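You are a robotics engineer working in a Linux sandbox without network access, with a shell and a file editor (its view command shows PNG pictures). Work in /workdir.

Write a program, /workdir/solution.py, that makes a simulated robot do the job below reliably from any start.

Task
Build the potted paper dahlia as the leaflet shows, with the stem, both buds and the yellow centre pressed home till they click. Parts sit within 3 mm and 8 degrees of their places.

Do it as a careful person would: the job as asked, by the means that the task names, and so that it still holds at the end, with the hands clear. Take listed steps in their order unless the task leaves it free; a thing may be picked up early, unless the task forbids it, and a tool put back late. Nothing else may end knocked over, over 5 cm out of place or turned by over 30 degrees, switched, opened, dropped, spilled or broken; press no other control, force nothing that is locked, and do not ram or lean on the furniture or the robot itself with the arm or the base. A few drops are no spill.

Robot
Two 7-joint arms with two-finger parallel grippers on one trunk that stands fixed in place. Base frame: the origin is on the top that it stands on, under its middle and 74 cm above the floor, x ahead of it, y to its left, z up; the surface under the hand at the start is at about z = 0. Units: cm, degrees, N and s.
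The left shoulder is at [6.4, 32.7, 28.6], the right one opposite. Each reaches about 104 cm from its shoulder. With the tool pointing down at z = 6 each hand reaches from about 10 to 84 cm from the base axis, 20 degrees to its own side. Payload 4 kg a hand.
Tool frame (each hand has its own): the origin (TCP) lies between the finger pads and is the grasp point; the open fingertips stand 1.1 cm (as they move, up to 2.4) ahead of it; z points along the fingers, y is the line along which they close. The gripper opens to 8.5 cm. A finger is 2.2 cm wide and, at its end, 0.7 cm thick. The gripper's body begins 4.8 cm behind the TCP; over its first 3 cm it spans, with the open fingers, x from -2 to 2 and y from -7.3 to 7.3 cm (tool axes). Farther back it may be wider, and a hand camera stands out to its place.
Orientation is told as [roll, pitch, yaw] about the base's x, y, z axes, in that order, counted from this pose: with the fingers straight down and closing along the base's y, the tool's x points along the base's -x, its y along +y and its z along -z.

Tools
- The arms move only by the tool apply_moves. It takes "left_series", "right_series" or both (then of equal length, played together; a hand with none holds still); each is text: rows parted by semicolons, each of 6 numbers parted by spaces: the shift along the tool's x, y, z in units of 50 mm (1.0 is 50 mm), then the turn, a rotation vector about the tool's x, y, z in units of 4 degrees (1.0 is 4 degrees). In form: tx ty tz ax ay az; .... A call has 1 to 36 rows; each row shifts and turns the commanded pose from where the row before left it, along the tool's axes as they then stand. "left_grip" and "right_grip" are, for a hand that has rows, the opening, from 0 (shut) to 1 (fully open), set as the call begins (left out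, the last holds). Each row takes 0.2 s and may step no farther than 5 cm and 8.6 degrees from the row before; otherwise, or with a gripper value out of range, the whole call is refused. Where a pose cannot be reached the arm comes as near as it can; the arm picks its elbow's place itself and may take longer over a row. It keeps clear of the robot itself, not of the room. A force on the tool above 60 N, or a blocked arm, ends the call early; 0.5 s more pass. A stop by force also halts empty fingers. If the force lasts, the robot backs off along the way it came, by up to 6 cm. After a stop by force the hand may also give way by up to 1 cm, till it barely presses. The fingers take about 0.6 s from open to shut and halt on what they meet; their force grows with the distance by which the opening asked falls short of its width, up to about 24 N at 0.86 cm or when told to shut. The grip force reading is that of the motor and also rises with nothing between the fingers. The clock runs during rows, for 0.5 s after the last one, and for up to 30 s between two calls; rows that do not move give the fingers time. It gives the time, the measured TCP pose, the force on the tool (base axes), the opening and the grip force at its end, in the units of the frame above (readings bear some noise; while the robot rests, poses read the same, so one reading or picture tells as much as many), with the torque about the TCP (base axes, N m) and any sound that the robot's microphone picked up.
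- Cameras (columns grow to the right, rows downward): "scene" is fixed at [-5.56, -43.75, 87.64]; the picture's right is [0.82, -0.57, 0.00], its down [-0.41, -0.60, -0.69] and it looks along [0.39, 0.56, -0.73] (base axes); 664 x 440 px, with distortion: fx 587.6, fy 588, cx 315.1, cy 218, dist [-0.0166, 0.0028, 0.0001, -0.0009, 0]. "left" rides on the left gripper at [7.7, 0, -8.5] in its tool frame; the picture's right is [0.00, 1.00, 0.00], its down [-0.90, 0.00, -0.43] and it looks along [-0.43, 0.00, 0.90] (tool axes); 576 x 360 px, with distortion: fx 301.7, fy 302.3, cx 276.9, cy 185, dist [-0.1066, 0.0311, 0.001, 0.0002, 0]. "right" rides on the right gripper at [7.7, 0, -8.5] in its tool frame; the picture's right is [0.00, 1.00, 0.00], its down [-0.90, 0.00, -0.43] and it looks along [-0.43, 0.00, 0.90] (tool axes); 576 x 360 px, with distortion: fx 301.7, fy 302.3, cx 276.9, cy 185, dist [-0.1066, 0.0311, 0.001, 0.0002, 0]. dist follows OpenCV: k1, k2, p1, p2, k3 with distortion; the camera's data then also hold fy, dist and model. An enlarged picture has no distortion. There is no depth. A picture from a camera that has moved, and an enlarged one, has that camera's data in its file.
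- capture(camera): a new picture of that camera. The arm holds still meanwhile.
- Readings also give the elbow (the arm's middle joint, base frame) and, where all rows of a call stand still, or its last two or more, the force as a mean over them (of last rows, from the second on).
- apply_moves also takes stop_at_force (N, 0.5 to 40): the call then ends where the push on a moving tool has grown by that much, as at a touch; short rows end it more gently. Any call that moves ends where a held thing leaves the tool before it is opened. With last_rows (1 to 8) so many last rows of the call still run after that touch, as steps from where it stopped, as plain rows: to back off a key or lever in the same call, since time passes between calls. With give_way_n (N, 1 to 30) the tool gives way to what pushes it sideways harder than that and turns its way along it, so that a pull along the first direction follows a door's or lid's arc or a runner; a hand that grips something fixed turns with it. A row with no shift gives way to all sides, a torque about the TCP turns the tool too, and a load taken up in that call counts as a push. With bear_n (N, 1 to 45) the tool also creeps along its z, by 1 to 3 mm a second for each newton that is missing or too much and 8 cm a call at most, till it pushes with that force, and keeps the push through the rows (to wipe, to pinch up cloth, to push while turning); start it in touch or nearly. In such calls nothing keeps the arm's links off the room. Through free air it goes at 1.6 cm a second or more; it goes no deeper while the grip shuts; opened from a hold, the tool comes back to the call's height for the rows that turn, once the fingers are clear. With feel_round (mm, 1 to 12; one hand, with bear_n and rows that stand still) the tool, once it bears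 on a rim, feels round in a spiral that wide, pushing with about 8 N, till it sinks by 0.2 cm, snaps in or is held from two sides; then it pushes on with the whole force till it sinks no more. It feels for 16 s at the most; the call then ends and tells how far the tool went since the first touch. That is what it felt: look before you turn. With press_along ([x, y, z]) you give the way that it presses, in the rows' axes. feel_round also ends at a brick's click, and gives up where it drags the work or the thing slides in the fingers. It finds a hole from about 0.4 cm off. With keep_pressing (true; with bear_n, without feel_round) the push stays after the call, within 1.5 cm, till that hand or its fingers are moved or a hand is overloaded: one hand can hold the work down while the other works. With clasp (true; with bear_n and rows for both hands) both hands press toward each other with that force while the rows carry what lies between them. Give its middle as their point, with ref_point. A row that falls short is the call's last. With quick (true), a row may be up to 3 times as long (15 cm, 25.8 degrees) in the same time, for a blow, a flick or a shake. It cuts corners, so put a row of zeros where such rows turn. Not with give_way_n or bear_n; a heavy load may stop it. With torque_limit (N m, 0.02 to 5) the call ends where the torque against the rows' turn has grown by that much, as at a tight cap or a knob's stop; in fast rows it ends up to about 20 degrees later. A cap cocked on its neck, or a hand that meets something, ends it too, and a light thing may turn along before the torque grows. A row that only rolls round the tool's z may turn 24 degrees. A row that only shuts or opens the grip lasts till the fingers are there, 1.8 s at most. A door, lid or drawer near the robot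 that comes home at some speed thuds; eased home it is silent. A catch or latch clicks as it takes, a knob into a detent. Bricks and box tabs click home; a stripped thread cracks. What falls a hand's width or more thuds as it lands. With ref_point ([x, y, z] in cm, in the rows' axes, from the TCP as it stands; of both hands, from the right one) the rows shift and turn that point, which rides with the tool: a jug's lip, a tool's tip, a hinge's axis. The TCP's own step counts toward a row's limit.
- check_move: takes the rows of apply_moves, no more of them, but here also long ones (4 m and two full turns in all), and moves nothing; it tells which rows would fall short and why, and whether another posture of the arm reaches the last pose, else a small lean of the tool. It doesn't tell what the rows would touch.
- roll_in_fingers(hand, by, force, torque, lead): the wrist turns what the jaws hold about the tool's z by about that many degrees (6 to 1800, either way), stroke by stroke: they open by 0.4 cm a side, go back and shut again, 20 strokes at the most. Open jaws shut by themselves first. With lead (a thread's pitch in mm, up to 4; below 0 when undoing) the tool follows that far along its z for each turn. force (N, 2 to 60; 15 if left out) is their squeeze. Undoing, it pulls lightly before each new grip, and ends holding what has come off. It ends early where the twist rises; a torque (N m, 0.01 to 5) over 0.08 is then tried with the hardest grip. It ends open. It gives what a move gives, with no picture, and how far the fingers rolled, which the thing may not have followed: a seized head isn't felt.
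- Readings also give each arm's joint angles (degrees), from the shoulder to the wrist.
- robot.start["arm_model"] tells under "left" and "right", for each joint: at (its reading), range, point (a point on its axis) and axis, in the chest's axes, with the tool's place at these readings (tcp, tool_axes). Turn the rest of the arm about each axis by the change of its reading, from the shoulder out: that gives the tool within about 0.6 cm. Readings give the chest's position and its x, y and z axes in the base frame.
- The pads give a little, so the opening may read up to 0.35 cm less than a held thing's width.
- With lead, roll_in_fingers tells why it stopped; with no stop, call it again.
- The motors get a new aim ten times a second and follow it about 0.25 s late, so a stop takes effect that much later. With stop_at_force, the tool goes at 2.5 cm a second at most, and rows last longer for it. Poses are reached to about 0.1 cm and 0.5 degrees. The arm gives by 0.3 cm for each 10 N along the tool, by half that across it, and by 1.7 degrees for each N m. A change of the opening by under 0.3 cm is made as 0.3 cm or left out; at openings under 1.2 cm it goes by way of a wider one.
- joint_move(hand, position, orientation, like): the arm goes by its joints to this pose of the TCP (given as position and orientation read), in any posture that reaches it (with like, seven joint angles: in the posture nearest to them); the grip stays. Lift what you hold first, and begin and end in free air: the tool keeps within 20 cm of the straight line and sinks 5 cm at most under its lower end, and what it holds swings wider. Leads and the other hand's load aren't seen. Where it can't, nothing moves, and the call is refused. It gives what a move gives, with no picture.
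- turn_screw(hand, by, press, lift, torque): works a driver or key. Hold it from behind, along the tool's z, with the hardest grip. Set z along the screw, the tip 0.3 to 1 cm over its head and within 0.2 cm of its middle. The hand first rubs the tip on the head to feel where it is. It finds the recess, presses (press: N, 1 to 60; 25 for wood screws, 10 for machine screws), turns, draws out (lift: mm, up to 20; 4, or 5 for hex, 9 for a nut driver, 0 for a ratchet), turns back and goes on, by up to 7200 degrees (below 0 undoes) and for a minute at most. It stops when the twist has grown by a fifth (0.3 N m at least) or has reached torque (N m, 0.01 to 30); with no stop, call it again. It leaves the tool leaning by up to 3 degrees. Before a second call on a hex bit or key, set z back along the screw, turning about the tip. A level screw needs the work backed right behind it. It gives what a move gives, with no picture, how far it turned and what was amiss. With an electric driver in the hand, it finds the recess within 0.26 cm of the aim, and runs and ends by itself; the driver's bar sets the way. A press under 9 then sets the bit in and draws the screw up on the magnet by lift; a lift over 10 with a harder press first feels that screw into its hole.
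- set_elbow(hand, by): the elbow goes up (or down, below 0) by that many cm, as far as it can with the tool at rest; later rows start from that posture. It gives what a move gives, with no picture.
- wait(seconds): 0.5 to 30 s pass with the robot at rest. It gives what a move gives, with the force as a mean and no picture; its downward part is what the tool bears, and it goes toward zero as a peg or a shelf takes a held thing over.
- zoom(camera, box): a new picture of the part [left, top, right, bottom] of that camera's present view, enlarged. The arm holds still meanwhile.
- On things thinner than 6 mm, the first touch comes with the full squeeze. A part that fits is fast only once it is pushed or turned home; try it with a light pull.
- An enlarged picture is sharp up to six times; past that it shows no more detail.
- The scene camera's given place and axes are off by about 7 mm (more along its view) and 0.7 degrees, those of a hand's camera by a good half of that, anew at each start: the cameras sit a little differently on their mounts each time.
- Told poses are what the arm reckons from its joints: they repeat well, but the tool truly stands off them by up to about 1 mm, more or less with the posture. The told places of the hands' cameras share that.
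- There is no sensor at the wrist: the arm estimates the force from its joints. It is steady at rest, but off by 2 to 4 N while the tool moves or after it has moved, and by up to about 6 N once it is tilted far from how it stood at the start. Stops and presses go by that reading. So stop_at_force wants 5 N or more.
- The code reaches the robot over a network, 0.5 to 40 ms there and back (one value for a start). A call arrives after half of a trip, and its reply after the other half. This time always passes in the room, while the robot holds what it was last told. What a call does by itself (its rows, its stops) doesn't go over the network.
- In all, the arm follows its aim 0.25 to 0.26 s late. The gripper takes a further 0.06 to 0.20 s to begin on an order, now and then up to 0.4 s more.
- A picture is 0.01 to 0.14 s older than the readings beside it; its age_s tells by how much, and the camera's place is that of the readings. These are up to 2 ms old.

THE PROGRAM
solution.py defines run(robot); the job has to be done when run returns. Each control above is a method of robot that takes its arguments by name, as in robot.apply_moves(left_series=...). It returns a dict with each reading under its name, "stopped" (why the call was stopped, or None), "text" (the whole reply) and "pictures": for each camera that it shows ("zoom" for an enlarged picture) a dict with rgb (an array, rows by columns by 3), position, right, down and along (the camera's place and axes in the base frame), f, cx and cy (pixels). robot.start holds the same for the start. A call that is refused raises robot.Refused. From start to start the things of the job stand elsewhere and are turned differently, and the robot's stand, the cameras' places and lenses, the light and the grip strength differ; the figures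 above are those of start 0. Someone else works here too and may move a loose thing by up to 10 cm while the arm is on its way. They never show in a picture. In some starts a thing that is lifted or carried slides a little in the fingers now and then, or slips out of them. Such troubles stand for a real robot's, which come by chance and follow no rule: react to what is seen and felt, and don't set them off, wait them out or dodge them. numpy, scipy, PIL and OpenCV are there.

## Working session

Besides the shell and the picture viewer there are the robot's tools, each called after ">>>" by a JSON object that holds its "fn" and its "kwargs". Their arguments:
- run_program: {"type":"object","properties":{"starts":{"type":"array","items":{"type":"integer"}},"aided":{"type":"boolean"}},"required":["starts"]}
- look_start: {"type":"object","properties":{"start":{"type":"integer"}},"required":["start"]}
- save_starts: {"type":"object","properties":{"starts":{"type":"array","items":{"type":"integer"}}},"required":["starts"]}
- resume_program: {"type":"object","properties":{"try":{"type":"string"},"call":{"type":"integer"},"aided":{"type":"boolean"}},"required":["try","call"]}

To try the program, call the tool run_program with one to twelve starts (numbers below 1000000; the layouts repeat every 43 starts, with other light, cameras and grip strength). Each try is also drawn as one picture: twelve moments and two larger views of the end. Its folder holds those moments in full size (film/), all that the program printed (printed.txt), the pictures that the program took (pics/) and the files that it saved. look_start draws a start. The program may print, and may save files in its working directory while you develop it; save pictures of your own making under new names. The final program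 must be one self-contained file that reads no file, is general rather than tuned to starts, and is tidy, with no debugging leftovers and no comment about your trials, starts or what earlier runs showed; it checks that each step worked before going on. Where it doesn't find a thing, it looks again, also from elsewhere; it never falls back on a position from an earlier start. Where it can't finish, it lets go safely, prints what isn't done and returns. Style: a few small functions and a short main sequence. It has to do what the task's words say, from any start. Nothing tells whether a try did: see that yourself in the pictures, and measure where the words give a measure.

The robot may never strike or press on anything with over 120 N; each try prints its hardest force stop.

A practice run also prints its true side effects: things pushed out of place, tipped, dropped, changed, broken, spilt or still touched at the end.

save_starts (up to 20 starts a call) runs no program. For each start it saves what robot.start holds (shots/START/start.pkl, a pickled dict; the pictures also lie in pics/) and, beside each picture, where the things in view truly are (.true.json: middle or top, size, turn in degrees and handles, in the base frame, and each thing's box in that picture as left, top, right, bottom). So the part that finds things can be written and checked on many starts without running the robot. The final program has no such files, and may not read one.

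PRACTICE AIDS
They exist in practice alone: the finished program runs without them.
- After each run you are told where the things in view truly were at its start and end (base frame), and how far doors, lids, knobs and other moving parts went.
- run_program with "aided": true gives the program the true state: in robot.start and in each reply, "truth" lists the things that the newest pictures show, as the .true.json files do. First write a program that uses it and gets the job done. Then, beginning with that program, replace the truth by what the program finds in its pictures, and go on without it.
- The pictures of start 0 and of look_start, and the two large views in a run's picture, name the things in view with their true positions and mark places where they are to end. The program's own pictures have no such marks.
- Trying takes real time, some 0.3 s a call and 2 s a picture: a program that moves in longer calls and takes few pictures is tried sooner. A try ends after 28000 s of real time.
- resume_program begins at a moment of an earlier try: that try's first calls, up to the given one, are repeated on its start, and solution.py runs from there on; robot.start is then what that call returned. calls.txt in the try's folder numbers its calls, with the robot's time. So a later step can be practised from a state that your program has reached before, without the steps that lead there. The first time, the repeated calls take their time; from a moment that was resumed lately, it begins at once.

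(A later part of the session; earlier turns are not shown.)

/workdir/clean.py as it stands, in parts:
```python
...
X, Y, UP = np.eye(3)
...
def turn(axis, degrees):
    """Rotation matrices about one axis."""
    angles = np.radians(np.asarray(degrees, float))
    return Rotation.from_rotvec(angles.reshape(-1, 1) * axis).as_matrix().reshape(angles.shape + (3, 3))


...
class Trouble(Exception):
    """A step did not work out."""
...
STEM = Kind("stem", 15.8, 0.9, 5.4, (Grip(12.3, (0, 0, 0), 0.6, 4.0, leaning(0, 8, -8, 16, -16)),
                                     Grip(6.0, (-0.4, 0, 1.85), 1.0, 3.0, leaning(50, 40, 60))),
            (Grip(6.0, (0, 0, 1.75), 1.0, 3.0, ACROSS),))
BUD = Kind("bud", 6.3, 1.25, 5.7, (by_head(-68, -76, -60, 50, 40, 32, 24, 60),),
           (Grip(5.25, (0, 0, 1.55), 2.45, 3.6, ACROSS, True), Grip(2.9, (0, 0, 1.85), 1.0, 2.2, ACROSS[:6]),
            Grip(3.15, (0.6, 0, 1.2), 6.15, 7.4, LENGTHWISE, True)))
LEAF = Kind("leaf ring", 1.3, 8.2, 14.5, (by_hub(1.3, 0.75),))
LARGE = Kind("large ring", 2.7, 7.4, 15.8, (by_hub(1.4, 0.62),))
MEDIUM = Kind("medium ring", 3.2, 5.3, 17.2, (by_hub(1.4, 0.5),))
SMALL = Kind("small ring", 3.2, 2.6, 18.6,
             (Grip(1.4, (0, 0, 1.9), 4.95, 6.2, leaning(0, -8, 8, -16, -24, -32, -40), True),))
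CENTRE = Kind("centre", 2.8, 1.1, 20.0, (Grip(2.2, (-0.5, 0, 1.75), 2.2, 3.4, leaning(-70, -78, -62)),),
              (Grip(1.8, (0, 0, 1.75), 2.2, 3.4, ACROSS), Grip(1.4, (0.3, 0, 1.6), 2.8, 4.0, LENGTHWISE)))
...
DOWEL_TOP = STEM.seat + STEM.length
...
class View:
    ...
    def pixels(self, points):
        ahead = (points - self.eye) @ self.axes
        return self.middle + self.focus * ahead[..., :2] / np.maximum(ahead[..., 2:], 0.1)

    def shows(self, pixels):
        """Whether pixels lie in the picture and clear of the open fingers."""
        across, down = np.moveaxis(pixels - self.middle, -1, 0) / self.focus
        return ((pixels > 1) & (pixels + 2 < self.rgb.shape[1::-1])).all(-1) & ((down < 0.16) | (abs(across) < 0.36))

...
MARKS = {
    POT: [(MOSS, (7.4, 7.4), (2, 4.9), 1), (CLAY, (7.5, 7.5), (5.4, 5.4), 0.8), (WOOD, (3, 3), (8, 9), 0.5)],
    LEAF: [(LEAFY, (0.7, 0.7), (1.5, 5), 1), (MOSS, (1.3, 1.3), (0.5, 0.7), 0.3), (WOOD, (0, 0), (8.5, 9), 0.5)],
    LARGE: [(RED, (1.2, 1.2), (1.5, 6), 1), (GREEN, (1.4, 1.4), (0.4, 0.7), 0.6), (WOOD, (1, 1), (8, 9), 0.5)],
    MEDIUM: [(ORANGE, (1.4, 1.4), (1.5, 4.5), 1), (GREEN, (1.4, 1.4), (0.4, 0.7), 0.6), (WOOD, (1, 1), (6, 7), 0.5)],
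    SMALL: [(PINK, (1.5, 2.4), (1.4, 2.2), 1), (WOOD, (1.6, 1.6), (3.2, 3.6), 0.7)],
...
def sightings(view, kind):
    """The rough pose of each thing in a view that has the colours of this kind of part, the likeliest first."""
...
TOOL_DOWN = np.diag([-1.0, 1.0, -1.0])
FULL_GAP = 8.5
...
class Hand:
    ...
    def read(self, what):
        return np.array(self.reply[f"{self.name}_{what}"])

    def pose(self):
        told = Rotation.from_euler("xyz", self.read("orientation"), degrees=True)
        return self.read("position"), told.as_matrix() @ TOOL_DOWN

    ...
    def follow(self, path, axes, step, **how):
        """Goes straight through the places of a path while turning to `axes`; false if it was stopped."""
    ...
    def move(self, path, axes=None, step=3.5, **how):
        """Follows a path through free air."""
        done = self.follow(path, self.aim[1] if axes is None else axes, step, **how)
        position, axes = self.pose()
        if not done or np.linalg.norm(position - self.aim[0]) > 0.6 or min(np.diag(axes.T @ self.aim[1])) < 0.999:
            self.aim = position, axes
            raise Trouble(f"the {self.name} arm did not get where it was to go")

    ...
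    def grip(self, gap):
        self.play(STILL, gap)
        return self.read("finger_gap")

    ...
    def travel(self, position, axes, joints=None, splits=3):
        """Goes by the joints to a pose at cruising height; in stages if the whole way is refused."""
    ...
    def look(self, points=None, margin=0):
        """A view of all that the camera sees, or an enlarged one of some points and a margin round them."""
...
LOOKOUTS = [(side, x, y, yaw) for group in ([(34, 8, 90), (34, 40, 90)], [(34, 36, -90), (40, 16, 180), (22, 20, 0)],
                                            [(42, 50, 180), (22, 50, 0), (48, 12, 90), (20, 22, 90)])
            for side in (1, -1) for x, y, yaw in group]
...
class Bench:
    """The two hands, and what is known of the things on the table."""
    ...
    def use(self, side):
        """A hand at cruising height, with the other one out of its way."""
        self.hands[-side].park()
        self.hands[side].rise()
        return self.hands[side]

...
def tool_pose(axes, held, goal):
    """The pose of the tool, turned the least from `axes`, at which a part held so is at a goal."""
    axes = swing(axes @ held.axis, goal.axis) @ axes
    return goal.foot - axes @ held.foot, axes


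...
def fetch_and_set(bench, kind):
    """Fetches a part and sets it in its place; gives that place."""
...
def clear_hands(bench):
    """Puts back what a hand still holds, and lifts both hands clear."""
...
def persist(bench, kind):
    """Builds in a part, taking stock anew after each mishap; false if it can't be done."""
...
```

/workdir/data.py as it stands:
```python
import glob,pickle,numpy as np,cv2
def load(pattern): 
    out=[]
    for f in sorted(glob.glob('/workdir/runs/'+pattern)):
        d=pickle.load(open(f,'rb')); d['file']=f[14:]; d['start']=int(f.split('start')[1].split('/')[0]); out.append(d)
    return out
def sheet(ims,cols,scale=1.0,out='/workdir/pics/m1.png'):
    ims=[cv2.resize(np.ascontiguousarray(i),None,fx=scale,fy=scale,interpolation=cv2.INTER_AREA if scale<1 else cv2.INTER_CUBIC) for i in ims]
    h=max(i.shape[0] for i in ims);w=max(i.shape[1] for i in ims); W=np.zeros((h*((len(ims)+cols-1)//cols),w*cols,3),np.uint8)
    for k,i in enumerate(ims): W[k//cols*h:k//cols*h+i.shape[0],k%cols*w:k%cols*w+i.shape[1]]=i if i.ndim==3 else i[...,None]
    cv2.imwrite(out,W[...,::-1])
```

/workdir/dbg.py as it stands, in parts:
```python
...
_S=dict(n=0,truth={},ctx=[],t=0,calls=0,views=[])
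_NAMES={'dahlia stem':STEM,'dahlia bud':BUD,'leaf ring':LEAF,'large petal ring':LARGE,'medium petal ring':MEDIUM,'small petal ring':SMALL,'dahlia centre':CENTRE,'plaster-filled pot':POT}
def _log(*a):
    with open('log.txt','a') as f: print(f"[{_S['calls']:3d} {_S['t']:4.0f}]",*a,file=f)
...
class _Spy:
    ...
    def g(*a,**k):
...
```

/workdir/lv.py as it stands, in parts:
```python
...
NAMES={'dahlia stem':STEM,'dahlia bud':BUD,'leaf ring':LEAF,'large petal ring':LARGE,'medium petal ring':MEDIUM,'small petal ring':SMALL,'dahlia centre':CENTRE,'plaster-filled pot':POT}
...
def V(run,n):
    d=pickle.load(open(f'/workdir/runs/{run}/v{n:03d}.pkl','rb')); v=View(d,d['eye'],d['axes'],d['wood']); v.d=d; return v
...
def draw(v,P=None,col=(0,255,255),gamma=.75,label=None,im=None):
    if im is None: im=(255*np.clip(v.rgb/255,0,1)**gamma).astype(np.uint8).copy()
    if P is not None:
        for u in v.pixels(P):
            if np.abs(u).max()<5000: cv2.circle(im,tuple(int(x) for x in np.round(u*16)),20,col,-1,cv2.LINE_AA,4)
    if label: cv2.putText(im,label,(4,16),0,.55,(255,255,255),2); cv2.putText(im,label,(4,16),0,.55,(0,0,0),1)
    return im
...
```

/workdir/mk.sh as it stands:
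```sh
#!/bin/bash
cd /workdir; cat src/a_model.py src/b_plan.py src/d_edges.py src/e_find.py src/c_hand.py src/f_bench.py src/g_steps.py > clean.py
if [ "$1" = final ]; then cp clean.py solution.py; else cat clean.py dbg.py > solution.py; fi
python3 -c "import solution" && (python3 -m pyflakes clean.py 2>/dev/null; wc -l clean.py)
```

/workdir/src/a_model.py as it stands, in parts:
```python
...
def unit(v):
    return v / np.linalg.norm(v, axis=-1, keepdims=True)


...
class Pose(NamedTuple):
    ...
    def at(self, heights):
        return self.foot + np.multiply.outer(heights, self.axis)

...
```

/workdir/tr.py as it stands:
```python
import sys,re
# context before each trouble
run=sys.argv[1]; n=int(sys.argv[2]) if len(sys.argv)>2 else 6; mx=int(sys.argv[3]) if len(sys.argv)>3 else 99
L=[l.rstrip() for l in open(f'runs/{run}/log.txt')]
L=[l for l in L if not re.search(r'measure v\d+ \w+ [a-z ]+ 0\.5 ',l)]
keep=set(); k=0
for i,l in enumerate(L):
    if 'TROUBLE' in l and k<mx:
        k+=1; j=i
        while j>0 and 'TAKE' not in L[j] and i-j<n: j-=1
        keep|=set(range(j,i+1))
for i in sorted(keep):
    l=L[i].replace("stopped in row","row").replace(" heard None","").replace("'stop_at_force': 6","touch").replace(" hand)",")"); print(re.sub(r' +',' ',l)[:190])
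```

```bash
cd /workdir && python3 - <<'E'
import pickle,glob
for f in sorted(glob.glob('runs/040_start2/v*.pkl'))[::-1]:
    d=pickle.load(open(f,'rb'))
    T=[t for t in d.get('truth') or [] if 'ring' in t['name']]
    if len(T)>2: print(f); [print(t) for t in T]; break
E
grep -E "measure|pot v" runs/042_start2065/log.txt | tail -12; grep -E "measure.*medium" runs/041_start1036/log.txt | tail -8
```

```text
runs/040_start2/v248.pkl
{'name': 'leaf ring', 'centre': [16.3, 15.0, 15.2], 'size': [15.9, 16.3, 1.3], 'yaw': 173.0, 'tilt': 0, 'foot_top_z': [14.5, 15.8]}
{'name': 'large petal ring', 'centre': [16.8, 14.9, 17.2], 'size': [14.8, 14.8, 2.7], 'yaw': -23.0, 'tilt': 0, 'foot_top_z': [15.8, 18.5]}
{'name': 'medium petal ring', 'centre': [16.7, 14.9, 18.8], 'size': [10.5, 10.6, 3.2], 'yaw': -76.0, 'tilt': 0, 'foot_top_z': [17.2, 20.4]}
{'name': 'small petal ring', 'centre': [16.7, 15.0, 20.2], 'size': [5.1, 5.0, 3.2], 'yaw': -65.0, 'tilt': 0, 'foot_top_z': [18.6, 21.8]}
[502 1318] measure v182 right medium ring 0.5 q 0.15 mid (25.50 3.50 1.60) tilt 0 az -180
[515 1365] pot v188 (29.19 -5.52 0.00) (0.46 0.89 0.00) q 0.23
[518 1376] pot v190 (28.61 -5.31 0.00) (0.50 0.87 0.00) q 0.24
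[521 1388] measure v192 right medium ring 0.5 q 0.17 mid (13.25 -7.45 1.60) tilt 0 az -180
[527 1403] measure v195 left small ring 0.5 q 0.48 mid (15.29 6.70 1.60) tilt 0 az -180
[528 1403] measure v196 left centre 0.5 q 0.45 mid (42.99 2.69 1.05) tilt 84 az -66
[539 1443] measure v200 left medium ring 0.2 q 0.28 mid (28.78 -4.92 18.66) tilt 0 az -180
[554 1486] pot v207 (28.79 -5.07 0.00) (0.48 0.88 0.00) q 0.26
[566 1532] measure v213 right medium ring 0.5 q 0.12 mid (25.64 4.51 1.60) tilt 0 az -180
[579 1579] pot v219 (29.15 -5.53 0.00) (0.49 0.87 0.00) q 0.23
[582 1590] pot v221 (28.63 -5.36 0.00) (0.49 0.87 0.00) q 0.24
[585 1603] measure v223 right medium ring 0.5 q 0.17 mid (13.22 -7.43 1.60) tilt 0 az -180
[324  647] measure v97 left medium ring 0.5 q 0.33 mid (20.66 -2.17 1.60) tilt 0 az -180
[337  680] measure v103 left medium ring 0.3 q 0.20 mid (21.65 -1.57 1.61) tilt 0 az -180
[344  696] measure v105 left medium ring 0.5 q 0.33 mid (20.64 -2.13 1.60) tilt 0 az -180
[357  723] measure v112 right medium ring 0.3 q 0.20 mid (21.58 -1.80 1.61) tilt 0 az -180
[363  738] measure v114 left medium ring 0.5 q 0.34 mid (20.68 -2.14 1.60) tilt 0 az -180
[378  773] measure v121 left medium ring 0.3 q 0.09 mid (21.51 -1.77 1.62) tilt 0 az -180
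[385  790] measure v123 left medium ring 0.5 q 0.33 mid (20.61 -2.12 1.60) tilt 0 az -180
[397  819] measure v129 right medium ring 0.3 q 0.17 mid (22.00 -2.19 1.62) tilt 0 az -180
```

```bash
cd /workdir && cat > x9.py <<'E'
ORDER=(STEM,LEAF,LARGE,MEDIUM,SMALL,BUD,BUD,CENTRE)
_drop={}; _rng=None
def make_room(bench): pass
_enter=enter
def drop_it(hand,seat):
    kind=hand.load.kind
    mode=_rng.choice(3,p=[.4,.45,.15]); d=turn(UP,_rng.uniform(0,360))@X
    position,axes=tool_pose(hand.aim[1],hand.load.held,seat); position=position+(DOWEL_TOP-kind.seat)*UP
    off,h=[(_rng.uniform(0.2,2.5),_rng.uniform(2.5,10)),(_rng.uniform(2.5,12),_rng.uniform(3,6)),(_rng.uniform(4,18),14)][mode]
    hand.move(position+max(h,6)*UP,axes)
    hand.follow(position+h*UP+off*d,axes,3.5)
    hand.load=None
    hand.follow(hand.aim[0]+d*(0 if mode==0 else _rng.choice([-5,5]))+.01*UP,axes,1.7,gap=hand.read('finger_gap')+.6); hand.aim=hand.pose()
    _log('EXP dropped',kind.name,f'off {off:.1f} h {h:.1f}')
def enter(bench,hand,seat):
    kind=hand.load.kind
    if _drop.get(kind):
        _drop[kind]-=1; drop_it(hand,seat)
        raise Trouble('dropped on purpose')
    return _enter(bench,hand,seat)
def _run(robot):
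    global _rng
    _rng=np.random.default_rng(int(abs(robot.start['right_position'][0]*100+robot.start['left_position'][0]*1000)))
    k=_rng.choice([1,2,3],p=[.2,.25,.55])
    bench=Bench(robot)
    for kind in ORDER[:k]:
        if not persist(bench,kind): return
    for kind in ORDER[k:5]:
        _drop[kind]=1
        try: fetch_and_set(bench,kind)
        except Trouble: clear_hands(bench)
    for side,x,y,yaw in LOOKOUTS[:10]:
        hand=bench.use(side); hand.travel(np.array([x,y*side,42.0]),turn(UP,yaw*side)@TOOL_DOWN); hand.grip(FULL_GAP)
        _S['ctx']=['wide']; v=hand.look()
        for t in list(v.truth):
            if _NAMES.get(t['name']) in ORDER[k:5] and v.shows(v.pixels(np.array(t['centre']))):
                _S['ctx']=['zoom',t['name'],v.n]; hand.look(np.array(t['centre']),3.4)
    _log('EXP k',k)
E
cat clean.py dbg.py x9.py > solution.py && python3 -c "import solution"
```

```text
(no output)
```

>>> {"fn": "run_program", "kwargs": {"starts": [0,1,2,4,6,8,12,14,18,22,26,30], "aided": true}}

```text
start 0: the program ran to its end; ended at 595 s after 282 calls; force stops 0; side effects: none; picture: runs/049_start0/film.png
truly, at the start (base frame, cm): plaster-filled pot middle [41.1, 15.5, 3.8], turned -81.0 degrees; leaf ring middle [14.5, 50.9, 0.7], turned 18.0 degrees; large petal ring middle [25.0, -5.3, 1.3], turned -87.0 degrees; medium petal ring middle [45.7, 30.7, 1.6], turned -83.0 degrees; small petal ring middle [29.4, 26.1, 1.6], turned 118.0 degrees; dahlia stem middle [48.8, -11.9, 8.6], turned -81.0 degrees; dahlia bud middle [17.6, 8.4, 0.8], turned -126.0 degrees; dahlia bud middle [41.4, -23.4, 0.8], turned -40.0 degrees; dahlia centre middle [53.3, 4.4, 1.0], turned -155.0 degrees; drilled block middle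 [48.8, -11.9, 1.4], turned -81.0 degrees; leaflet middle [68.5, 19.8, 13.3], turned -84.0 degrees; dye tub middle [74.0, -21.0, 2.7], turned -80.0 degrees; dye tub middle [72.0, -26.5, 2.7], turned -115.0 degrees
truly, at the end (base frame, cm): plaster-filled pot middle [41.1, 15.5, 3.8], turned -81.0 degrees; leaf ring middle [41.5, 15.5, 15.2], turned 10.0 degrees; large petal ring middle [41.0, 15.5, 17.2], turned -150.0 degrees; medium petal ring middle [42.3, 19.5, 19.3], turned -29.0 degrees; small petal ring middle [43.8, 21.1, 20.1], turned -121.0 degrees; dahlia stem middle [41.1, 15.5, 13.3], turned -89.0 degrees; dahlia bud middle [17.6, 8.4, 0.8], turned -126.0 degrees; dahlia bud middle [41.4, -23.4, 0.8], turned -40.0 degrees; dahlia centre middle [53.3, 4.4, 1.0], turned -155.0 degrees
the leaf ring is no longer where it was
the leaf ring slipped out of the fingers

start 1: the program ran to its end; ended at 413 s after 220 calls; force stops 0; side effects: none; picture: runs/049_start1/film.png
truly, at the start (base frame, cm): plaster-filled pot middle [28.8, -5.4, 3.8], turned 57.0 degrees; leaf ring middle [47.4, 39.8, 0.7], turned 97.0 degrees; large petal ring middle [22.1, -36.5, 1.3], turned -95.0 degrees; medium petal ring middle [39.2, 18.2, 1.6], turned -6.0 degrees; small petal ring middle [15.4, 6.8, 1.6], turned 116.0 degrees; dahlia stem middle [42.5, -25.0, 8.6], turned -90.0 degrees; dahlia bud middle [53.7, -1.4, 0.8], turned 102.0 degrees; dahlia bud middle [50.9, -19.2, 0.8], turned 9.0 degrees; dahlia centre middle [46.8, -2.3, 1.0], turned 64.0 degrees; leaflet middle [67.4, 4.4, 13.3], turned -92.0 degrees; dye tub middle [72.0, -41.5, 2.7], turned -115.0 degrees; plaster tub middle [73.0, -53.0, 4.0], turned -90.0 degrees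; drilled block middle [42.5, -25.0, 1.4], turned -90.0 degrees; dye tub middle [74.0, -36.0, 2.7], turned -80.0 degrees; dye tub middle [67.0, -63.0, 2.7], turned -70.0 degrees; dye tub middle [75.0, -61.5, 2.7], turned -85.0 degrees
truly, at the end (base frame, cm): plaster-filled pot middle [28.8, -5.4, 3.8], turned 57.0 degrees; leaf ring middle [28.7, -5.1, 15.2], turned 120.0 degrees; large petal ring middle [17.1, -7.4, 1.3], turned -93.0 degrees; medium petal ring middle [34.4, -21.3, 1.6], turned -116.0 degrees; small petal ring middle [7.5, -1.1, 1.6], turned 132.0 degrees; dahlia stem middle [28.8, -5.4, 13.3], turned 179.0 degrees; dahlia bud middle [53.7, -1.4, 0.8], turned 102.0 degrees; dahlia bud middle [50.9, -19.4, 0.8], turned -48.0 degrees; dahlia centre middle [46.8, -2.3, 1.0], turned 64.0 degrees

start 2: the program ran to its end; ended at 941 s after 689 calls; force stops 0; side effects: none; picture: runs/049_start2/film.png
truly, at the start (base frame, cm): plaster-filled pot middle [16.7, 15.0, 3.8], turned 77.0 degrees; leaf ring middle [23.8, 39.9, 0.7], turned -85.0 degrees; large petal ring middle [18.3, -20.1, 1.3], turned 6.0 degrees; medium petal ring middle [31.6, 8.3, 1.6], turned -11.0 degrees; small petal ring middle [39.7, 23.3, 1.6], turned 160.0 degrees; dahlia stem middle [39.1, -18.2, 8.6], turned -78.0 degrees; dahlia bud middle [30.7, -6.5, 0.8], turned -47.0 degrees; dahlia bud middle [45.5, 5.0, 0.8], turned -49.0 degrees; drilled block middle [39.1, -18.2, 1.4], turned -78.0 degrees; leaflet middle [64.1, 9.8, 13.3], turned -83.0 degrees; ribbon reel middle [58.5, 56.5, 1.1], turned -90.0 degrees; ribbon reel middle [56.5, 63.5, 1.1], turned -90.0 degrees; ribbon reel middle [51.0, 69.0, 1.1], turned -90.0 degrees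; crepe fold middle [67.0, 55.0, 1.8], turned -89.0 degrees; ribbon reel middle [58.0, 70.0, 1.1], turned -90.0 degrees; crepe fold middle [67.0, 55.0, 0.6], turned -94.0 degrees
truly, at the end (base frame, cm): leaf ring middle [23.8, 39.9, 0.7], turned -85.0 degrees; medium petal ring middle [31.8, 7.8, 1.8], turned -4.0 degrees; small petal ring middle [39.7, 23.3, 1.6], turned 160.0 degrees; dahlia stem middle [32.8, 5.9, 2.7], turned -173.0 degrees; dahlia bud middle [30.7, -6.5, 0.8], turned -47.0 degrees; dahlia bud middle [45.5, 5.0, 0.8], turned -49.0 degrees; leaflet middle [64.1, 9.8, 13.3], turned -83.0 degrees
the stem slipped out of the fingers
no hand can bring the stem to its place
no hand can bring the stem to its place
the stem is nowhere to be seen
no hand can bring the stem to its place
no hand can bring the stem to its place

start 4: the program ran to its end; ended at 414 s after 228 calls; force stops 0; side effects: none; picture: runs/049_start4/film.png
truly, at the start (base frame, cm): plaster-filled pot middle [35.4, 11.1, 3.8], turned -146.0 degrees; leaf ring middle [22.7, 31.2, 0.7], turned 87.0 degrees; large petal ring middle [17.2, -14.9, 1.3], turned 165.0 degrees; medium petal ring middle [19.0, 2.2, 1.6], turned 10.0 degrees; small petal ring middle [39.6, 27.6, 1.6], turned -175.0 degrees; dahlia stem middle [39.6, -15.5, 8.6], turned -86.0 degrees; dahlia bud middle [37.9, -3.5, 0.8], turned -11.0 degrees; dahlia bud middle [35.5, -32.7, 0.8], turned 40.0 degrees; dahlia centre middle [46.2, -1.0, 1.0], turned -47.0 degrees; drilled block middle [39.6, -15.5, 1.4], turned -86.0 degrees; leaflet middle [66.4, -4.0, 13.3], turned -90.0 degrees
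truly, at the end (base frame, cm): plaster-filled pot middle [35.4, 11.1, 3.8], turned -146.0 degrees; leaf ring middle [35.5, 11.4, 15.2], turned 85.0 degrees; large petal ring middle [35.4, 10.9, 17.2], turned -74.0 degrees; medium petal ring middle [44.2, 5.1, 1.6], turned 144.0 degrees; small petal ring middle [20.5, 22.4, 1.7], turned 160.0 degrees; dahlia stem middle [35.4, 11.1, 13.3], turned -41.0 degrees; dahlia bud middle [37.9, -3.5, 0.8], turned -11.0 degrees; dahlia bud middle [35.5, -32.7, 0.8], turned 40.0 degrees; dahlia centre middle [46.2, -1.0, 1.0], turned -47.0 degrees; drilled block middle [39.6, -15.5, 1.4], turned -86.0 degrees

start 6: the program ran to its end; ended at 395 s after 219 calls; force stops 0; side effects: none; picture: runs/049_start6/film.png
truly, at the start (base frame, cm): plaster-filled pot middle [34.8, -4.0, 3.8], turned 176.0 degrees; leaf ring middle [29.0, 24.3, 0.7], turned -40.0 degrees; large petal ring middle [32.6, -20.5, 1.3], turned -93.0 degrees; medium petal ring middle [13.7, -2.8, 1.6], turned -77.0 degrees; small petal ring middle [48.0, 9.5, 1.6], turned -129.0 degrees; dahlia stem middle [47.3, -16.5, 8.6], turned -95.0 degrees; dahlia bud middle [16.6, -19.2, 0.8], turned -149.0 degrees; dahlia bud middle [48.2, -36.7, 0.8], turned -135.0 degrees; dahlia centre middle [40.6, 4.9, 1.0], turned -14.0 degrees; leaflet middle [64.9, 0.0, 13.3], turned -90.0 degrees; drilled block middle [47.3, -16.5, 1.4], turned -95.0 degrees
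truly, at the end (base frame, cm): plaster-filled pot middle [34.8, -4.0, 3.8], turned 176.0 degrees; leaf ring middle [35.1, -4.3, 15.2], turned -43.0 degrees; large petal ring middle [34.9, -3.9, 17.2], turned 66.0 degrees; medium petal ring middle [38.8, -1.2, 19.1], turned 39.0 degrees; small petal ring middle [32.5, -10.8, 1.7], turned 48.0 degrees; dahlia stem middle [34.8, -4.0, 13.3], turned -60.0 degrees; dahlia bud middle [16.6, -19.2, 0.8], turned -149.0 degrees; dahlia bud middle [48.2, -36.7, 0.8], turned -135.0 degrees; dahlia centre middle [40.6, 4.9, 1.0], turned -14.0 degrees

start 8: the program ran to its end; ended at 398 s after 185 calls; force stops 0; side effects: none; picture: runs/049_start8/film.png
truly, at the start (base frame, cm): plaster-filled pot middle [38.3, 8.5, 3.8], turned 149.0 degrees; leaf ring middle [43.6, 31.1, 0.7], turned -123.0 degrees; large petal ring middle [21.8, -12.7, 1.3], turned 20.0 degrees; medium petal ring middle [23.9, 28.7, 1.6], turned 89.0 degrees; small petal ring middle [22.8, 11.2, 1.6], turned -47.0 degrees; dahlia stem middle [52.4, -1.2, 8.6], turned -84.0 degrees; dahlia bud middle [52.3, 13.1, 0.8], turned -61.0 degrees; dahlia bud middle [46.8, -11.3, 0.8], turned 135.0 degrees; dahlia centre middle [15.5, 2.6, 1.0], turned -56.0 degrees; drilled block middle [52.4, -1.2, 1.4], turned -84.0 degrees; leaflet middle [68.5, 5.6, 13.3], turned -88.0 degrees; dye tub middle [72.0, -26.5, 2.7], turned -115.0 degrees; dye tub middle [74.0, -21.0, 2.7], turned -80.0 degrees
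truly, at the end (base frame, cm): plaster-filled pot middle [38.3, 8.5, 3.8], turned 150.0 degrees; leaf ring middle [38.5, 8.8, 15.2], turned 64.0 degrees; large petal ring middle [38.4, 8.4, 17.2], turned -36.0 degrees; medium petal ring middle [22.2, 6.2, 1.8], turned -44.0 degrees; small petal ring middle [25.2, 12.4, 1.8], turned 92.0 degrees; dahlia stem middle [38.3, 8.5, 13.3], turned -137.0 degrees; dahlia bud middle [52.3, 13.1, 0.8], turned -61.0 degrees; dahlia bud middle [46.8, -11.3, 0.8], turned 135.0 degrees; dahlia centre middle [15.5, 2.6, 1.0], turned -56.0 degrees

start 12: the program crashed; ended at 290 s after 171 calls; force stops 0; side effects: none; picture: runs/049_start12/film.png
truly, at the start (base frame, cm): plaster-filled pot middle [25.5, 24.0, 3.8], turned -129.0 degrees; leaf ring middle [52.7, 47.7, 0.7], turned -83.0 degrees; large petal ring middle [16.6, -17.1, 1.3], turned -118.0 degrees; medium petal ring middle [46.4, 29.7, 1.6], turned 12.0 degrees; small petal ring middle [49.9, 9.0, 1.6], turned -102.0 degrees; dahlia stem middle [43.0, -6.1, 8.6], turned -58.0 degrees; dahlia bud middle [41.5, 17.6, 0.8], turned 139.0 degrees; dahlia bud middle [37.4, -5.4, 0.8], turned 40.0 degrees; drilled block middle [43.0, -6.1, 1.4], turned -58.0 degrees; leaflet middle [67.3, 15.3, 13.3], turned -93.0 degrees; ribbon reel middle [63.5, 61.5, 1.1], turned -90.0 degrees; crepe fold middle [72.0, 60.0, 1.8], turned -89.0 degrees; crepe fold middle [72.0, 60.0, 0.6], turned -94.0 degrees; ribbon reel middle [61.5, 68.5, 1.1], turned -90.0 degrees; ribbon reel middle [56.0, 74.0, 1.1], turned -90.0 degrees
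truly, at the end (base frame, cm): plaster-filled pot middle [25.5, 24.0, 3.8], turned -129.0 degrees; leaf ring middle [25.7, 23.7, 15.3], turned -66.0 degrees; large petal ring middle [25.7, 26.9, 19.0], turned -142.0 degrees; medium petal ring middle [28.0, 36.5, 1.6], turned 137.0 degrees; small petal ring middle [27.8, 43.6, 2.6], turned 11.0 degrees; dahlia bud middle [41.5, 17.6, 0.8], turned 139.0 degrees; dahlia bud middle [37.4, -5.4, 0.8], turned 40.0 degrees; dahlia centre middle [13.0, 1.1, 1.0], turned -11.0 degrees
Traceback (most recent call last):
  File "solution.py", line 1303, in _run
    try: fetch_and_set(bench,kind)
         ~~~~~~~~~~~~~^^^^^^^^^^^^
  File "solution.py", line 1096, in fetch_and_set
    seat = enter(bench, hand, seat)
  File "solution.py", line 1292, in enter
    raise Trouble('dropped on purpose')
<run_path>.Trouble: dropped on purpose

During handling of the above exception, another exception occurred:

Traceback (most recent call last):
  File "solution.py", line 1271, in run
    try: _run(_Spy(robot))
         ~~~~^^^^^^^^^^^^^
  File "solution.py", line 1304, in _run
    except Trouble: clear_hands(bench)
                    ~~~~~~~~~~~^^^^^^^
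  File "solution.py", line 1243, in g
    r=f(*a,**k)
  File "solution.py", line 1147, in clear_hands
    hand.rise()
    ~~~~~~~~~^^
  File "solution.py", line 692, in rise
    raise Trouble(f"the {self.name} arm can't rise")
<run_path>.Trouble: the right arm can't rise

start 14: the program ran to its end; ended at 474 s after 249 calls; force stops 0; side effects: none; picture: runs/049_start14/film.png
truly, at the start (base frame, cm): plaster-filled pot middle [17.6, 11.1, 3.8], turned 11.0 degrees; leaf ring middle [29.6, 48.1, 0.7], turned -1.0 degrees; large petal ring middle [19.2, -15.8, 1.3], turned -156.0 degrees; medium petal ring middle [25.6, 28.4, 1.6], turned -141.0 degrees; small petal ring middle [43.4, 33.8, 1.6], turned 167.0 degrees; dahlia stem middle [37.0, -13.3, 8.6], turned -102.0 degrees; dahlia bud middle [50.5, -19.4, 0.8], turned 6.0 degrees; dahlia bud middle [51.9, -11.9, 0.8], turned 28.0 degrees; dahlia centre middle [28.8, 7.9, 1.0], turned -37.0 degrees; drilled block middle [37.0, -13.3, 1.4], turned -102.0 degrees; leaflet middle [66.0, 16.0, 13.3], turned -93.0 degrees
truly, at the end (base frame, cm): plaster-filled pot middle [17.6, 11.2, 3.8], turned 11.0 degrees; leaf ring middle [17.3, 11.4, 15.2], turned 146.0 degrees; large petal ring middle [17.5, 11.2, 17.2], turned 144.0 degrees; medium petal ring middle [21.0, 6.9, 19.4], turned -8.0 degrees; small petal ring middle [20.0, 14.3, 19.0], turned -76.0 degrees; dahlia stem middle [17.6, 11.2, 13.3], turned -42.0 degrees; dahlia bud middle [50.5, -19.4, 0.8], turned 6.0 degrees; dahlia bud middle [51.9, -11.9, 0.8], turned 28.0 degrees; dahlia centre middle [28.8, 7.9, 1.0], turned -37.0 degrees; drilled block middle [37.0, -13.3, 1.4], turned -102.0 degrees
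the leaf ring is no longer where it was

start 18: the program ran to its end; ended at 401 s after 229 calls; force stops 0; side effects: none; picture: runs/049_start18/film.png
truly, at the start (base frame, cm): plaster-filled pot middle [32.7, 8.1, 3.8], turned 80.0 degrees; leaf ring middle [43.0, 40.2, 0.7], turned 1.0 degrees; large petal ring middle [19.7, -13.6, 1.3], turned -68.0 degrees; medium petal ring middle [23.0, 29.4, 1.6], turned -8.0 degrees; small petal ring middle [18.8, 17.6, 1.6], turned -15.0 degrees; dahlia stem middle [43.7, -14.5, 8.6], turned -82.0 degrees; dahlia bud middle [48.9, 16.8, 0.8], turned 28.0 degrees; dahlia bud middle [47.7, 10.6, 0.8], turned 147.0 degrees; dahlia centre middle [32.0, 28.3, 1.0], turned 76.0 degrees; drilled block middle [43.7, -14.5, 1.4], turned -82.0 degrees; leaflet middle [69.0, 11.8, 13.3], turned -91.0 degrees; ribbon reel middle [63.5, 61.5, 1.1], turned -90.0 degrees
truly, at the end (base frame, cm): plaster-filled pot middle [32.7, 8.1, 3.8], turned 80.0 degrees; leaf ring middle [33.1, 8.1, 15.2], turned -3.0 degrees; large petal ring middle [37.0, 23.1, 1.3], turned -67.0 degrees; medium petal ring middle [23.2, 11.2, 1.7], turned 69.0 degrees; small petal ring middle [45.6, 23.0, 1.7], turned -160.0 degrees; dahlia stem middle [32.7, 8.1, 13.3], turned -38.0 degrees; dahlia bud middle [50.4, 15.2, 0.8], turned -49.0 degrees; dahlia bud middle [47.7, 10.6, 0.8], turned 147.0 degrees; dahlia centre middle [28.5, 27.8, 1.0], turned -153.0 degrees

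start 22: the program ran to its end; ended at 352 s after 191 calls; force stops 0; side effects: none; picture: runs/049_start22/film.png
truly, at the start (base frame, cm): plaster-filled pot middle [27.5, -0.1, 3.8], turned 176.0 degrees; leaf ring middle [32.2, 47.9, 0.7], turned -130.0 degrees; large petal ring middle [27.9, -20.8, 1.3], turned -143.0 degrees; medium petal ring middle [37.5, 25.4, 1.6], turned 172.0 degrees; small petal ring middle [18.7, 15.7, 1.6], turned -35.0 degrees; dahlia stem middle [46.8, -16.1, 8.6], turned -85.0 degrees; dahlia bud middle [42.3, -27.4, 0.8], turned -78.0 degrees; dahlia bud middle [51.5, -5.7, 0.8], turned 37.0 degrees; dahlia centre middle [13.7, 0.1, 1.0], turned 11.0 degrees; leaflet middle [69.5, 2.2, 13.3], turned -94.0 degrees; drilled block middle [46.8, -16.1, 1.4], turned -85.0 degrees
truly, at the end (base frame, cm): plaster-filled pot middle [27.5, -0.1, 3.8], turned 176.0 degrees; leaf ring middle [24.7, 11.8, 0.7], turned -152.0 degrees; large petal ring middle [21.1, -11.3, 1.3], turned -22.0 degrees; medium petal ring middle [40.3, 19.9, 1.6], turned 172.0 degrees; small petal ring middle [19.0, 17.3, 1.7], turned -29.0 degrees; dahlia stem middle [27.5, -0.1, 13.3], turned -161.0 degrees; dahlia bud middle [42.3, -27.4, 0.8], turned -78.0 degrees; dahlia bud middle [51.5, -5.7, 0.8], turned 37.0 degrees; dahlia centre middle [13.7, 0.1, 1.0], turned 11.0 degrees

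start 26: the program ran to its end; ended at 397 s after 220 calls; force stops 1, the hardest at 60 N; side effects: none; picture: runs/049_start26/film.png
truly, at the start (base frame, cm): plaster-filled pot middle [25.7, 9.4, 3.8], turned -72.0 degrees; leaf ring middle [16.4, 49.4, 0.7], turned -87.0 degrees; large petal ring middle [18.9, -10.9, 1.3], turned 19.0 degrees; medium petal ring middle [31.9, 26.2, 1.6], turned -105.0 degrees; small petal ring middle [13.0, 22.2, 1.6], turned -78.0 degrees; dahlia stem middle [35.7, -9.4, 8.6], turned -91.0 degrees; dahlia bud middle [39.7, 9.7, 0.8], turned 138.0 degrees; dahlia bud middle [36.6, -23.6, 0.8], turned -138.0 degrees; dahlia centre middle [46.4, 0.1, 1.0], turned -152.0 degrees; drilled block middle [35.7, -9.4, 1.4], turned -91.0 degrees; leaflet middle [60.3, 4.8, 13.3], turned -92.0 degrees; dye tub middle [69.0, -21.0, 2.7], turned -80.0 degrees
truly, at the end (base frame, cm): plaster-filled pot middle [25.7, 9.4, 3.8], turned -72.0 degrees; leaf ring middle [30.3, -1.4, 1.9], turned -113.0 degrees; large petal ring middle [18.3, -1.5, 1.3], turned -25.0 degrees; medium petal ring middle [36.0, 9.1, 1.8], turned -138.0 degrees; small petal ring middle [11.0, 4.4, 1.7], turned 98.0 degrees; dahlia stem middle [25.7, 9.4, 13.3], turned 83.0 degrees; dahlia bud middle [41.6, 12.0, 0.8], turned 22.0 degrees; dahlia bud middle [36.6, -23.6, 0.8], turned -138.0 degrees; dahlia centre middle [46.4, 0.1, 1.0], turned -152.0 degrees; drilled block middle [35.7, -9.5, 1.4], turned -91.0 degrees

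start 30: the program ran to its end; ended at 401 s after 223 calls; force stops 0; side effects: none; picture: runs/049_start30/film.png
truly, at the start (base frame, cm): plaster-filled pot middle [37.8, 7.5, 3.8], turned -173.0 degrees; leaf ring middle [24.5, 47.2, 0.7], turned 85.0 degrees; large petal ring middle [26.1, -16.8, 1.3], turned 140.0 degrees; medium petal ring middle [41.6, 28.4, 1.6], turned 138.0 degrees; small petal ring middle [23.4, 20.9, 1.6], turned -163.0 degrees; dahlia stem middle [46.5, -10.0, 8.6], turned -87.0 degrees; dahlia bud middle [50.7, 10.9, 0.8], turned 162.0 degrees; dahlia bud middle [21.2, -1.5, 0.8], turned 99.0 degrees; dahlia centre middle [27.1, 13.4, 1.0], turned -80.0 degrees; drilled block middle [46.5, -10.0, 1.4], turned -87.0 degrees; leaflet middle [67.0, 9.7, 13.3], turned -85.0 degrees; dye tub middle [74.0, -21.0, 2.7], turned -80.0 degrees; dye tub middle [72.0, -26.5, 2.7], turned -115.0 degrees
truly, at the end (base frame, cm): plaster-filled pot middle [37.9, 7.5, 3.8], turned -173.0 degrees; leaf ring middle [38.0, 7.9, 15.2], turned 67.0 degrees; large petal ring middle [37.9, 7.6, 17.2], turned 68.0 degrees; medium petal ring middle [41.6, 28.4, 1.6], turned 151.0 degrees; small petal ring middle [38.5, 9.6, 18.4], turned -81.0 degrees; dahlia stem middle [37.9, 7.5, 13.3], turned -87.0 degrees; dahlia bud middle [50.7, 10.9, 0.8], turned 162.0 degrees; dahlia bud middle [21.2, -1.5, 0.8], turned 99.0 degrees; dahlia centre middle [27.1, 13.4, 1.0], turned -80.0 degrees
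```

```bash
cd /workdir && ./mk.sh && cat > t28.py <<'E'
from lv import *
import collections
def dataset(pat='049_*'):
    D=collections.defaultdict(list)
    for f in sorted(glob.glob(f'runs/{pat}/v*.pkl')):
        d=pickle.load(open(f,'rb'))
        if d['ctx'] and d['ctx'][0]=='zoom':
            run=f.split('/')[1]; T=[t for t in V(run,d['ctx'][2]).d['truth'] if t['name']==d['ctx'][1]][0]
            D[run,d['ctx'][1]].append((int(f[-7:-4]),d['ctx'][2],T))
    return D
if __name__=='__main__':
    D=dataset(); pickle.dump(D,open('strays.pkl','wb')); ims=[]
    for (run,name),L in D.items():
        T=L[0][2]; print(run,name,len(L),T['centre'],T['tilt'],T['foot_top_z'])
        if T['tilt']>2:
            n=min(L,key=lambda l:np.linalg.norm((V(run,l[0]).eye-T['centre'])[:2]))[0]
            ims.append(draw(V(run,n),label=f"{run[9:]} {name[:6]} z{T['centre'][2]} t{T['tilt']}"))
    sheet(ims,5,.5)
E
python3 t28.py; python3 tr.py 049_start12 12 | tail -8; grep -n -B6 "60\|above" runs/049_start26/log.txt | grep -B6 "stopped" | tail -20 | cut -c1-200
```

```text
1186 clean.py
049_start0 medium petal ring 4 [42.3, 19.5, 19.3] 19 [15.6, 22.9]
049_start0 small petal ring 4 [43.8, 21.1, 20.1] 30 [16.9, 23.3]
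049_start1 large petal ring 8 [17.1, -7.4, 1.3] 179 [-0.1, 2.8]
049_start1 small petal ring 6 [7.5, -1.1, 1.6] 180 [0.0, 3.2]
049_start1 medium petal ring 7 [34.4, -21.3, 1.6] 180 [0.0, 3.2]
049_start14 medium petal ring 5 [21.0, 6.9, 19.4] 17 [15.8, 23.1]
049_start14 small petal ring 4 [20.0, 14.3, 19.0] 53 [15.7, 22.3]
049_start18 large petal ring 7 [37.0, 23.1, 1.3] 179 [-0.1, 2.8]
049_start18 medium petal ring 7 [23.2, 11.2, 1.7] 8 [-0.6, 4.0]
049_start18 small petal ring 7 [45.6, 23.0, 1.7] 48 [-1.9, 5.2]
049_start22 leaf ring 7 [24.7, 11.8, 0.7] 0 [0.0, 1.3]
049_start22 medium petal ring 7 [40.3, 19.9, 1.6] 0 [0.0, 3.2]
049_start22 small petal ring 7 [19.0, 17.3, 1.7] 49 [-1.8, 5.3]
049_start22 large petal ring 7 [21.1, -11.3, 1.3] 0 [0.0, 2.7]
049_start26 leaf ring 8 [30.3, -1.4, 1.9] 16 [-1.3, 5.0]
049_start26 large petal ring 8 [18.3, -1.5, 1.3] 0 [0.0, 2.7]
049_start26 medium petal ring 7 [36.0, 9.1, 1.8] 12 [-1.3, 4.8]
049_start26 small petal ring 7 [11.0, 4.4, 1.7] 49 [-1.8, 5.2]
049_start30 medium petal ring 8 [41.6, 28.4, 1.6] 0 [0.0, 3.2]
049_start30 small petal ring 5 [38.5, 9.6, 18.4] 31 [15.4, 21.5]
049_start4 medium petal ring 8 [44.2, 5.1, 1.6] 180 [0.0, 3.2]
049_start4 small petal ring 7 [20.5, 22.4, 1.7] 47 [-1.8, 5.2]
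049_start6 medium petal ring 6 [38.8, -1.2, 19.1] 8 [16.7, 21.5]
049_start6 small petal ring 7 [32.5, -10.8, 1.7] 50 [-2.0, 5.5]
049_start8 medium petal ring 8 [22.2, 6.2, 1.8] 177 [-0.2, 3.7]
049_start8 small petal ring 7 [25.2, 12.4, 1.8] 54 [-2.1, 5.6]
[152 262] TAKE small ring -1 cost 0.5 width 4.95 lean -0 (50.0 8.9 3.3)
[155 270] measure v63 right small ring 0.3 q 0.41 mid (49.95 8.87 1.62) tilt 0 az -180 ERR (0.05 -0.13 0.02) tilt 0 yaw -102.0
[157 272] measure v64 right small ring 0.15 q 0.39 mid (49.93 8.83 1.64) tilt 0 az -180 ERR (0.03 -0.17 0.04) tilt 0 yaw -102.0
[162 278] squeezed gap 4.75 force 11.7
[165 282] grip v65 small ring q 0.38 F 11.7 gap 4.75 at (-0.06 0.01 2.00) lean (-0.7 -0.6) tilt 1 TRUE (-0.16 -0.04 1.78) tilt 0 err (0.10 0.06 0.02)
[167 286] carried cost 0.2 (25.6 24.1 22.0)
[170 289] EXP dropped small ring off 4.2 h 3.6
[171 290] TROUBLE clear_hands the right arm can't rise
--
46-[ 93  159] carried cost 0.0 (25.8 9.0 17.1)
47-[ 96  162] EXP dropped leaf ring off 7.3 h 5.6
48-[ 97  164] TAKE large ring 1 cost 0.0 width 1.8 lean -0 (18.7 -10.8 3.2)
49-[101  177] measure v48 left large ring 0.3 q 0.48 mid (18.81 -10.78 1.39) tilt 0 az -180 ERR (-0.09 0.12 0.09) tilt 0 yaw 19.0
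50-[103  178] measure v49 left large ring 0.15 q 0.47 mid (18.84 -10.85 1.45) tilt 0 az -180 ERR (-0.06 0.05 0.15) tilt 0 yaw 19.0
51-[106  184]     left {'stop_at_force': 6} (18.83 -10.85 3.22) F (1 0 1) gap 2.4 heard None | stopped in row 9 (left hand): FORCE
52:[108  185]     left {} (18.88 -10.85 3.20) F (-0 1 0) gap 1.68 heard None | stopped in row 1 (left hand): the force on the tool passed its limit at 60 N (the readings
```

View /workdir/pics/m1.png

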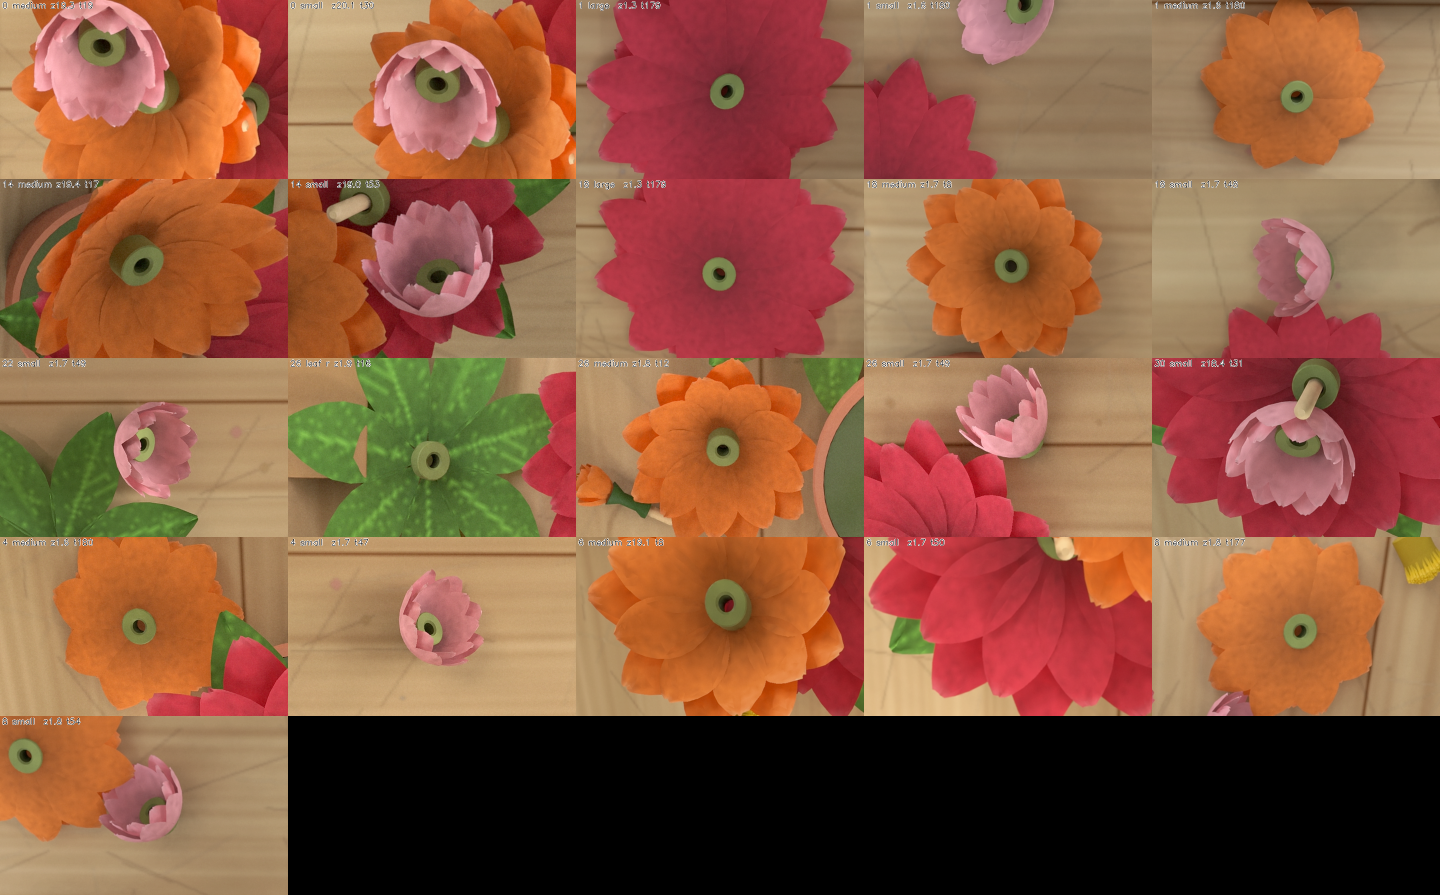

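```bash
cd /workdir && cat > t29.py <<'E'
from lv import *
import time
D=pickle.load(open('strays.pkl','rb'))
def loose_sightings(v,kind):
    M=MARKS[kind]; MARKS[kind]=M[:-1]
    try: return sightings(v,kind)
    finally: MARKS[kind]=M
out=[]
for (run,name),L in D.items():
    kind=NAMES[name]; s=''
    for n,w,T in L:
        v=V(run,w); c0=np.array(T['centre'])
        def off(g): 
            d=unit(g.at(1.4)-v.eye); return np.linalg.norm(np.cross(c0-v.eye,d))
        A=[off(g) for g in sightings(v,kind)]; G=loose_sightings(v,kind); B=[off(g) for g in G]
        i=int(np.argmin(B)) if B and min(B)<2.6 else None
        s+=f" {'S' if A and min(A)<2.6 else '-'}{'-' if i is None else i}/{len(B)}"
        if i is not None: out.append((run,name,n,T,G[i].at(1.4)))
    print(run[9:],name[:6],T['centre'][2],T['tilt'],s)
pickle.dump(out,open('stray_guess.pkl','wb'))
E
python3 t29.py
```

```text
0 medium 19.3 19  --/0 --/1 --/0 --/0
0 small  20.1 30  S2/7 -3/9 S0/5 S4/12
1 large  1.3 179  --/0 --/0 S0/1 -0/1 S0/1 S0/1 --/0 S0/1
1 small  1.6 180  S0/3 S0/1 S1/2 S0/5 S1/2 S0/2
1 medium 1.6 180  S0/1 S0/1 S0/1 --/0 S0/1 S0/1 S0/1
14 medium 19.4 17  S0/1 S1/2 S0/1 -0/1 S0/1
14 small  19.0 53  S0/5 -0/5 -0/5 -0/7
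18 large  1.3 179  S0/3 S0/1 S0/1 S0/1 -0/1 S0/2 --/0
18 medium 1.7 8  --/0 S0/1 --/0 S0/1 S0/1 --/0 S0/1
18 small  1.7 48  S0/3 S0/3 S0/1 S0/3 S0/3 S0/1 --/1
22 leaf r 0.7 0  S0/1 S0/1 S0/1 S0/2 --/0 S0/1 S0/1
22 medium 1.6 0  S0/1 S0/1 S0/1 S0/1 --/0 S0/1 S0/1
22 small  1.7 49  S0/3 S0/2 S0/1 S0/4 S0/3 S0/2 S0/1
22 large  1.3 0  S0/1 --/0 S0/1 S0/1 S0/1 S0/1 S0/1
26 leaf r 1.9 16  S0/2 S0/1 S0/2 S0/2 S0/3 S0/1 S0/1 S0/1
26 large  1.3 0  S0/1 S0/1 --/0 S0/1 S0/1 S0/1 S0/1 S0/1
26 medium 1.8 12  S0/1 S0/2 S0/1 S0/1 S0/1 S0/1 S0/1
26 small  1.7 49  S0/3 S0/2 S0/1 S0/5 S0/1 S0/2 S0/3
30 medium 1.6 0  S0/1 S0/1 S0/1 S0/1 S0/1 --/0 S0/1 --/0
30 small  18.4 31  -0/7 -3/9 -0/5 -0/12 -1/5
4 medium 1.6 180  S0/2 S0/2 S0/1 S0/2 --/0 --/0 S0/1 S0/1
4 small  1.7 47  S0/3 S0/2 S0/1 S0/7 S0/2 --/0 S0/1
6 medium 19.1 8  -0/1 -0/1 -0/1 -0/1 S0/1 -0/1
6 small  1.7 50  --/1 --/0 --/0 --/3 S0/3 S0/1 S0/3
8 medium 1.8 177  S0/1 S0/1 S0/1 S0/1 S0/1 S0/1 S0/1 S0/1
8 small  1.8 54  S0/3 S0/3 S0/1 S0/5 S0/5 S0/1 S0/3
```

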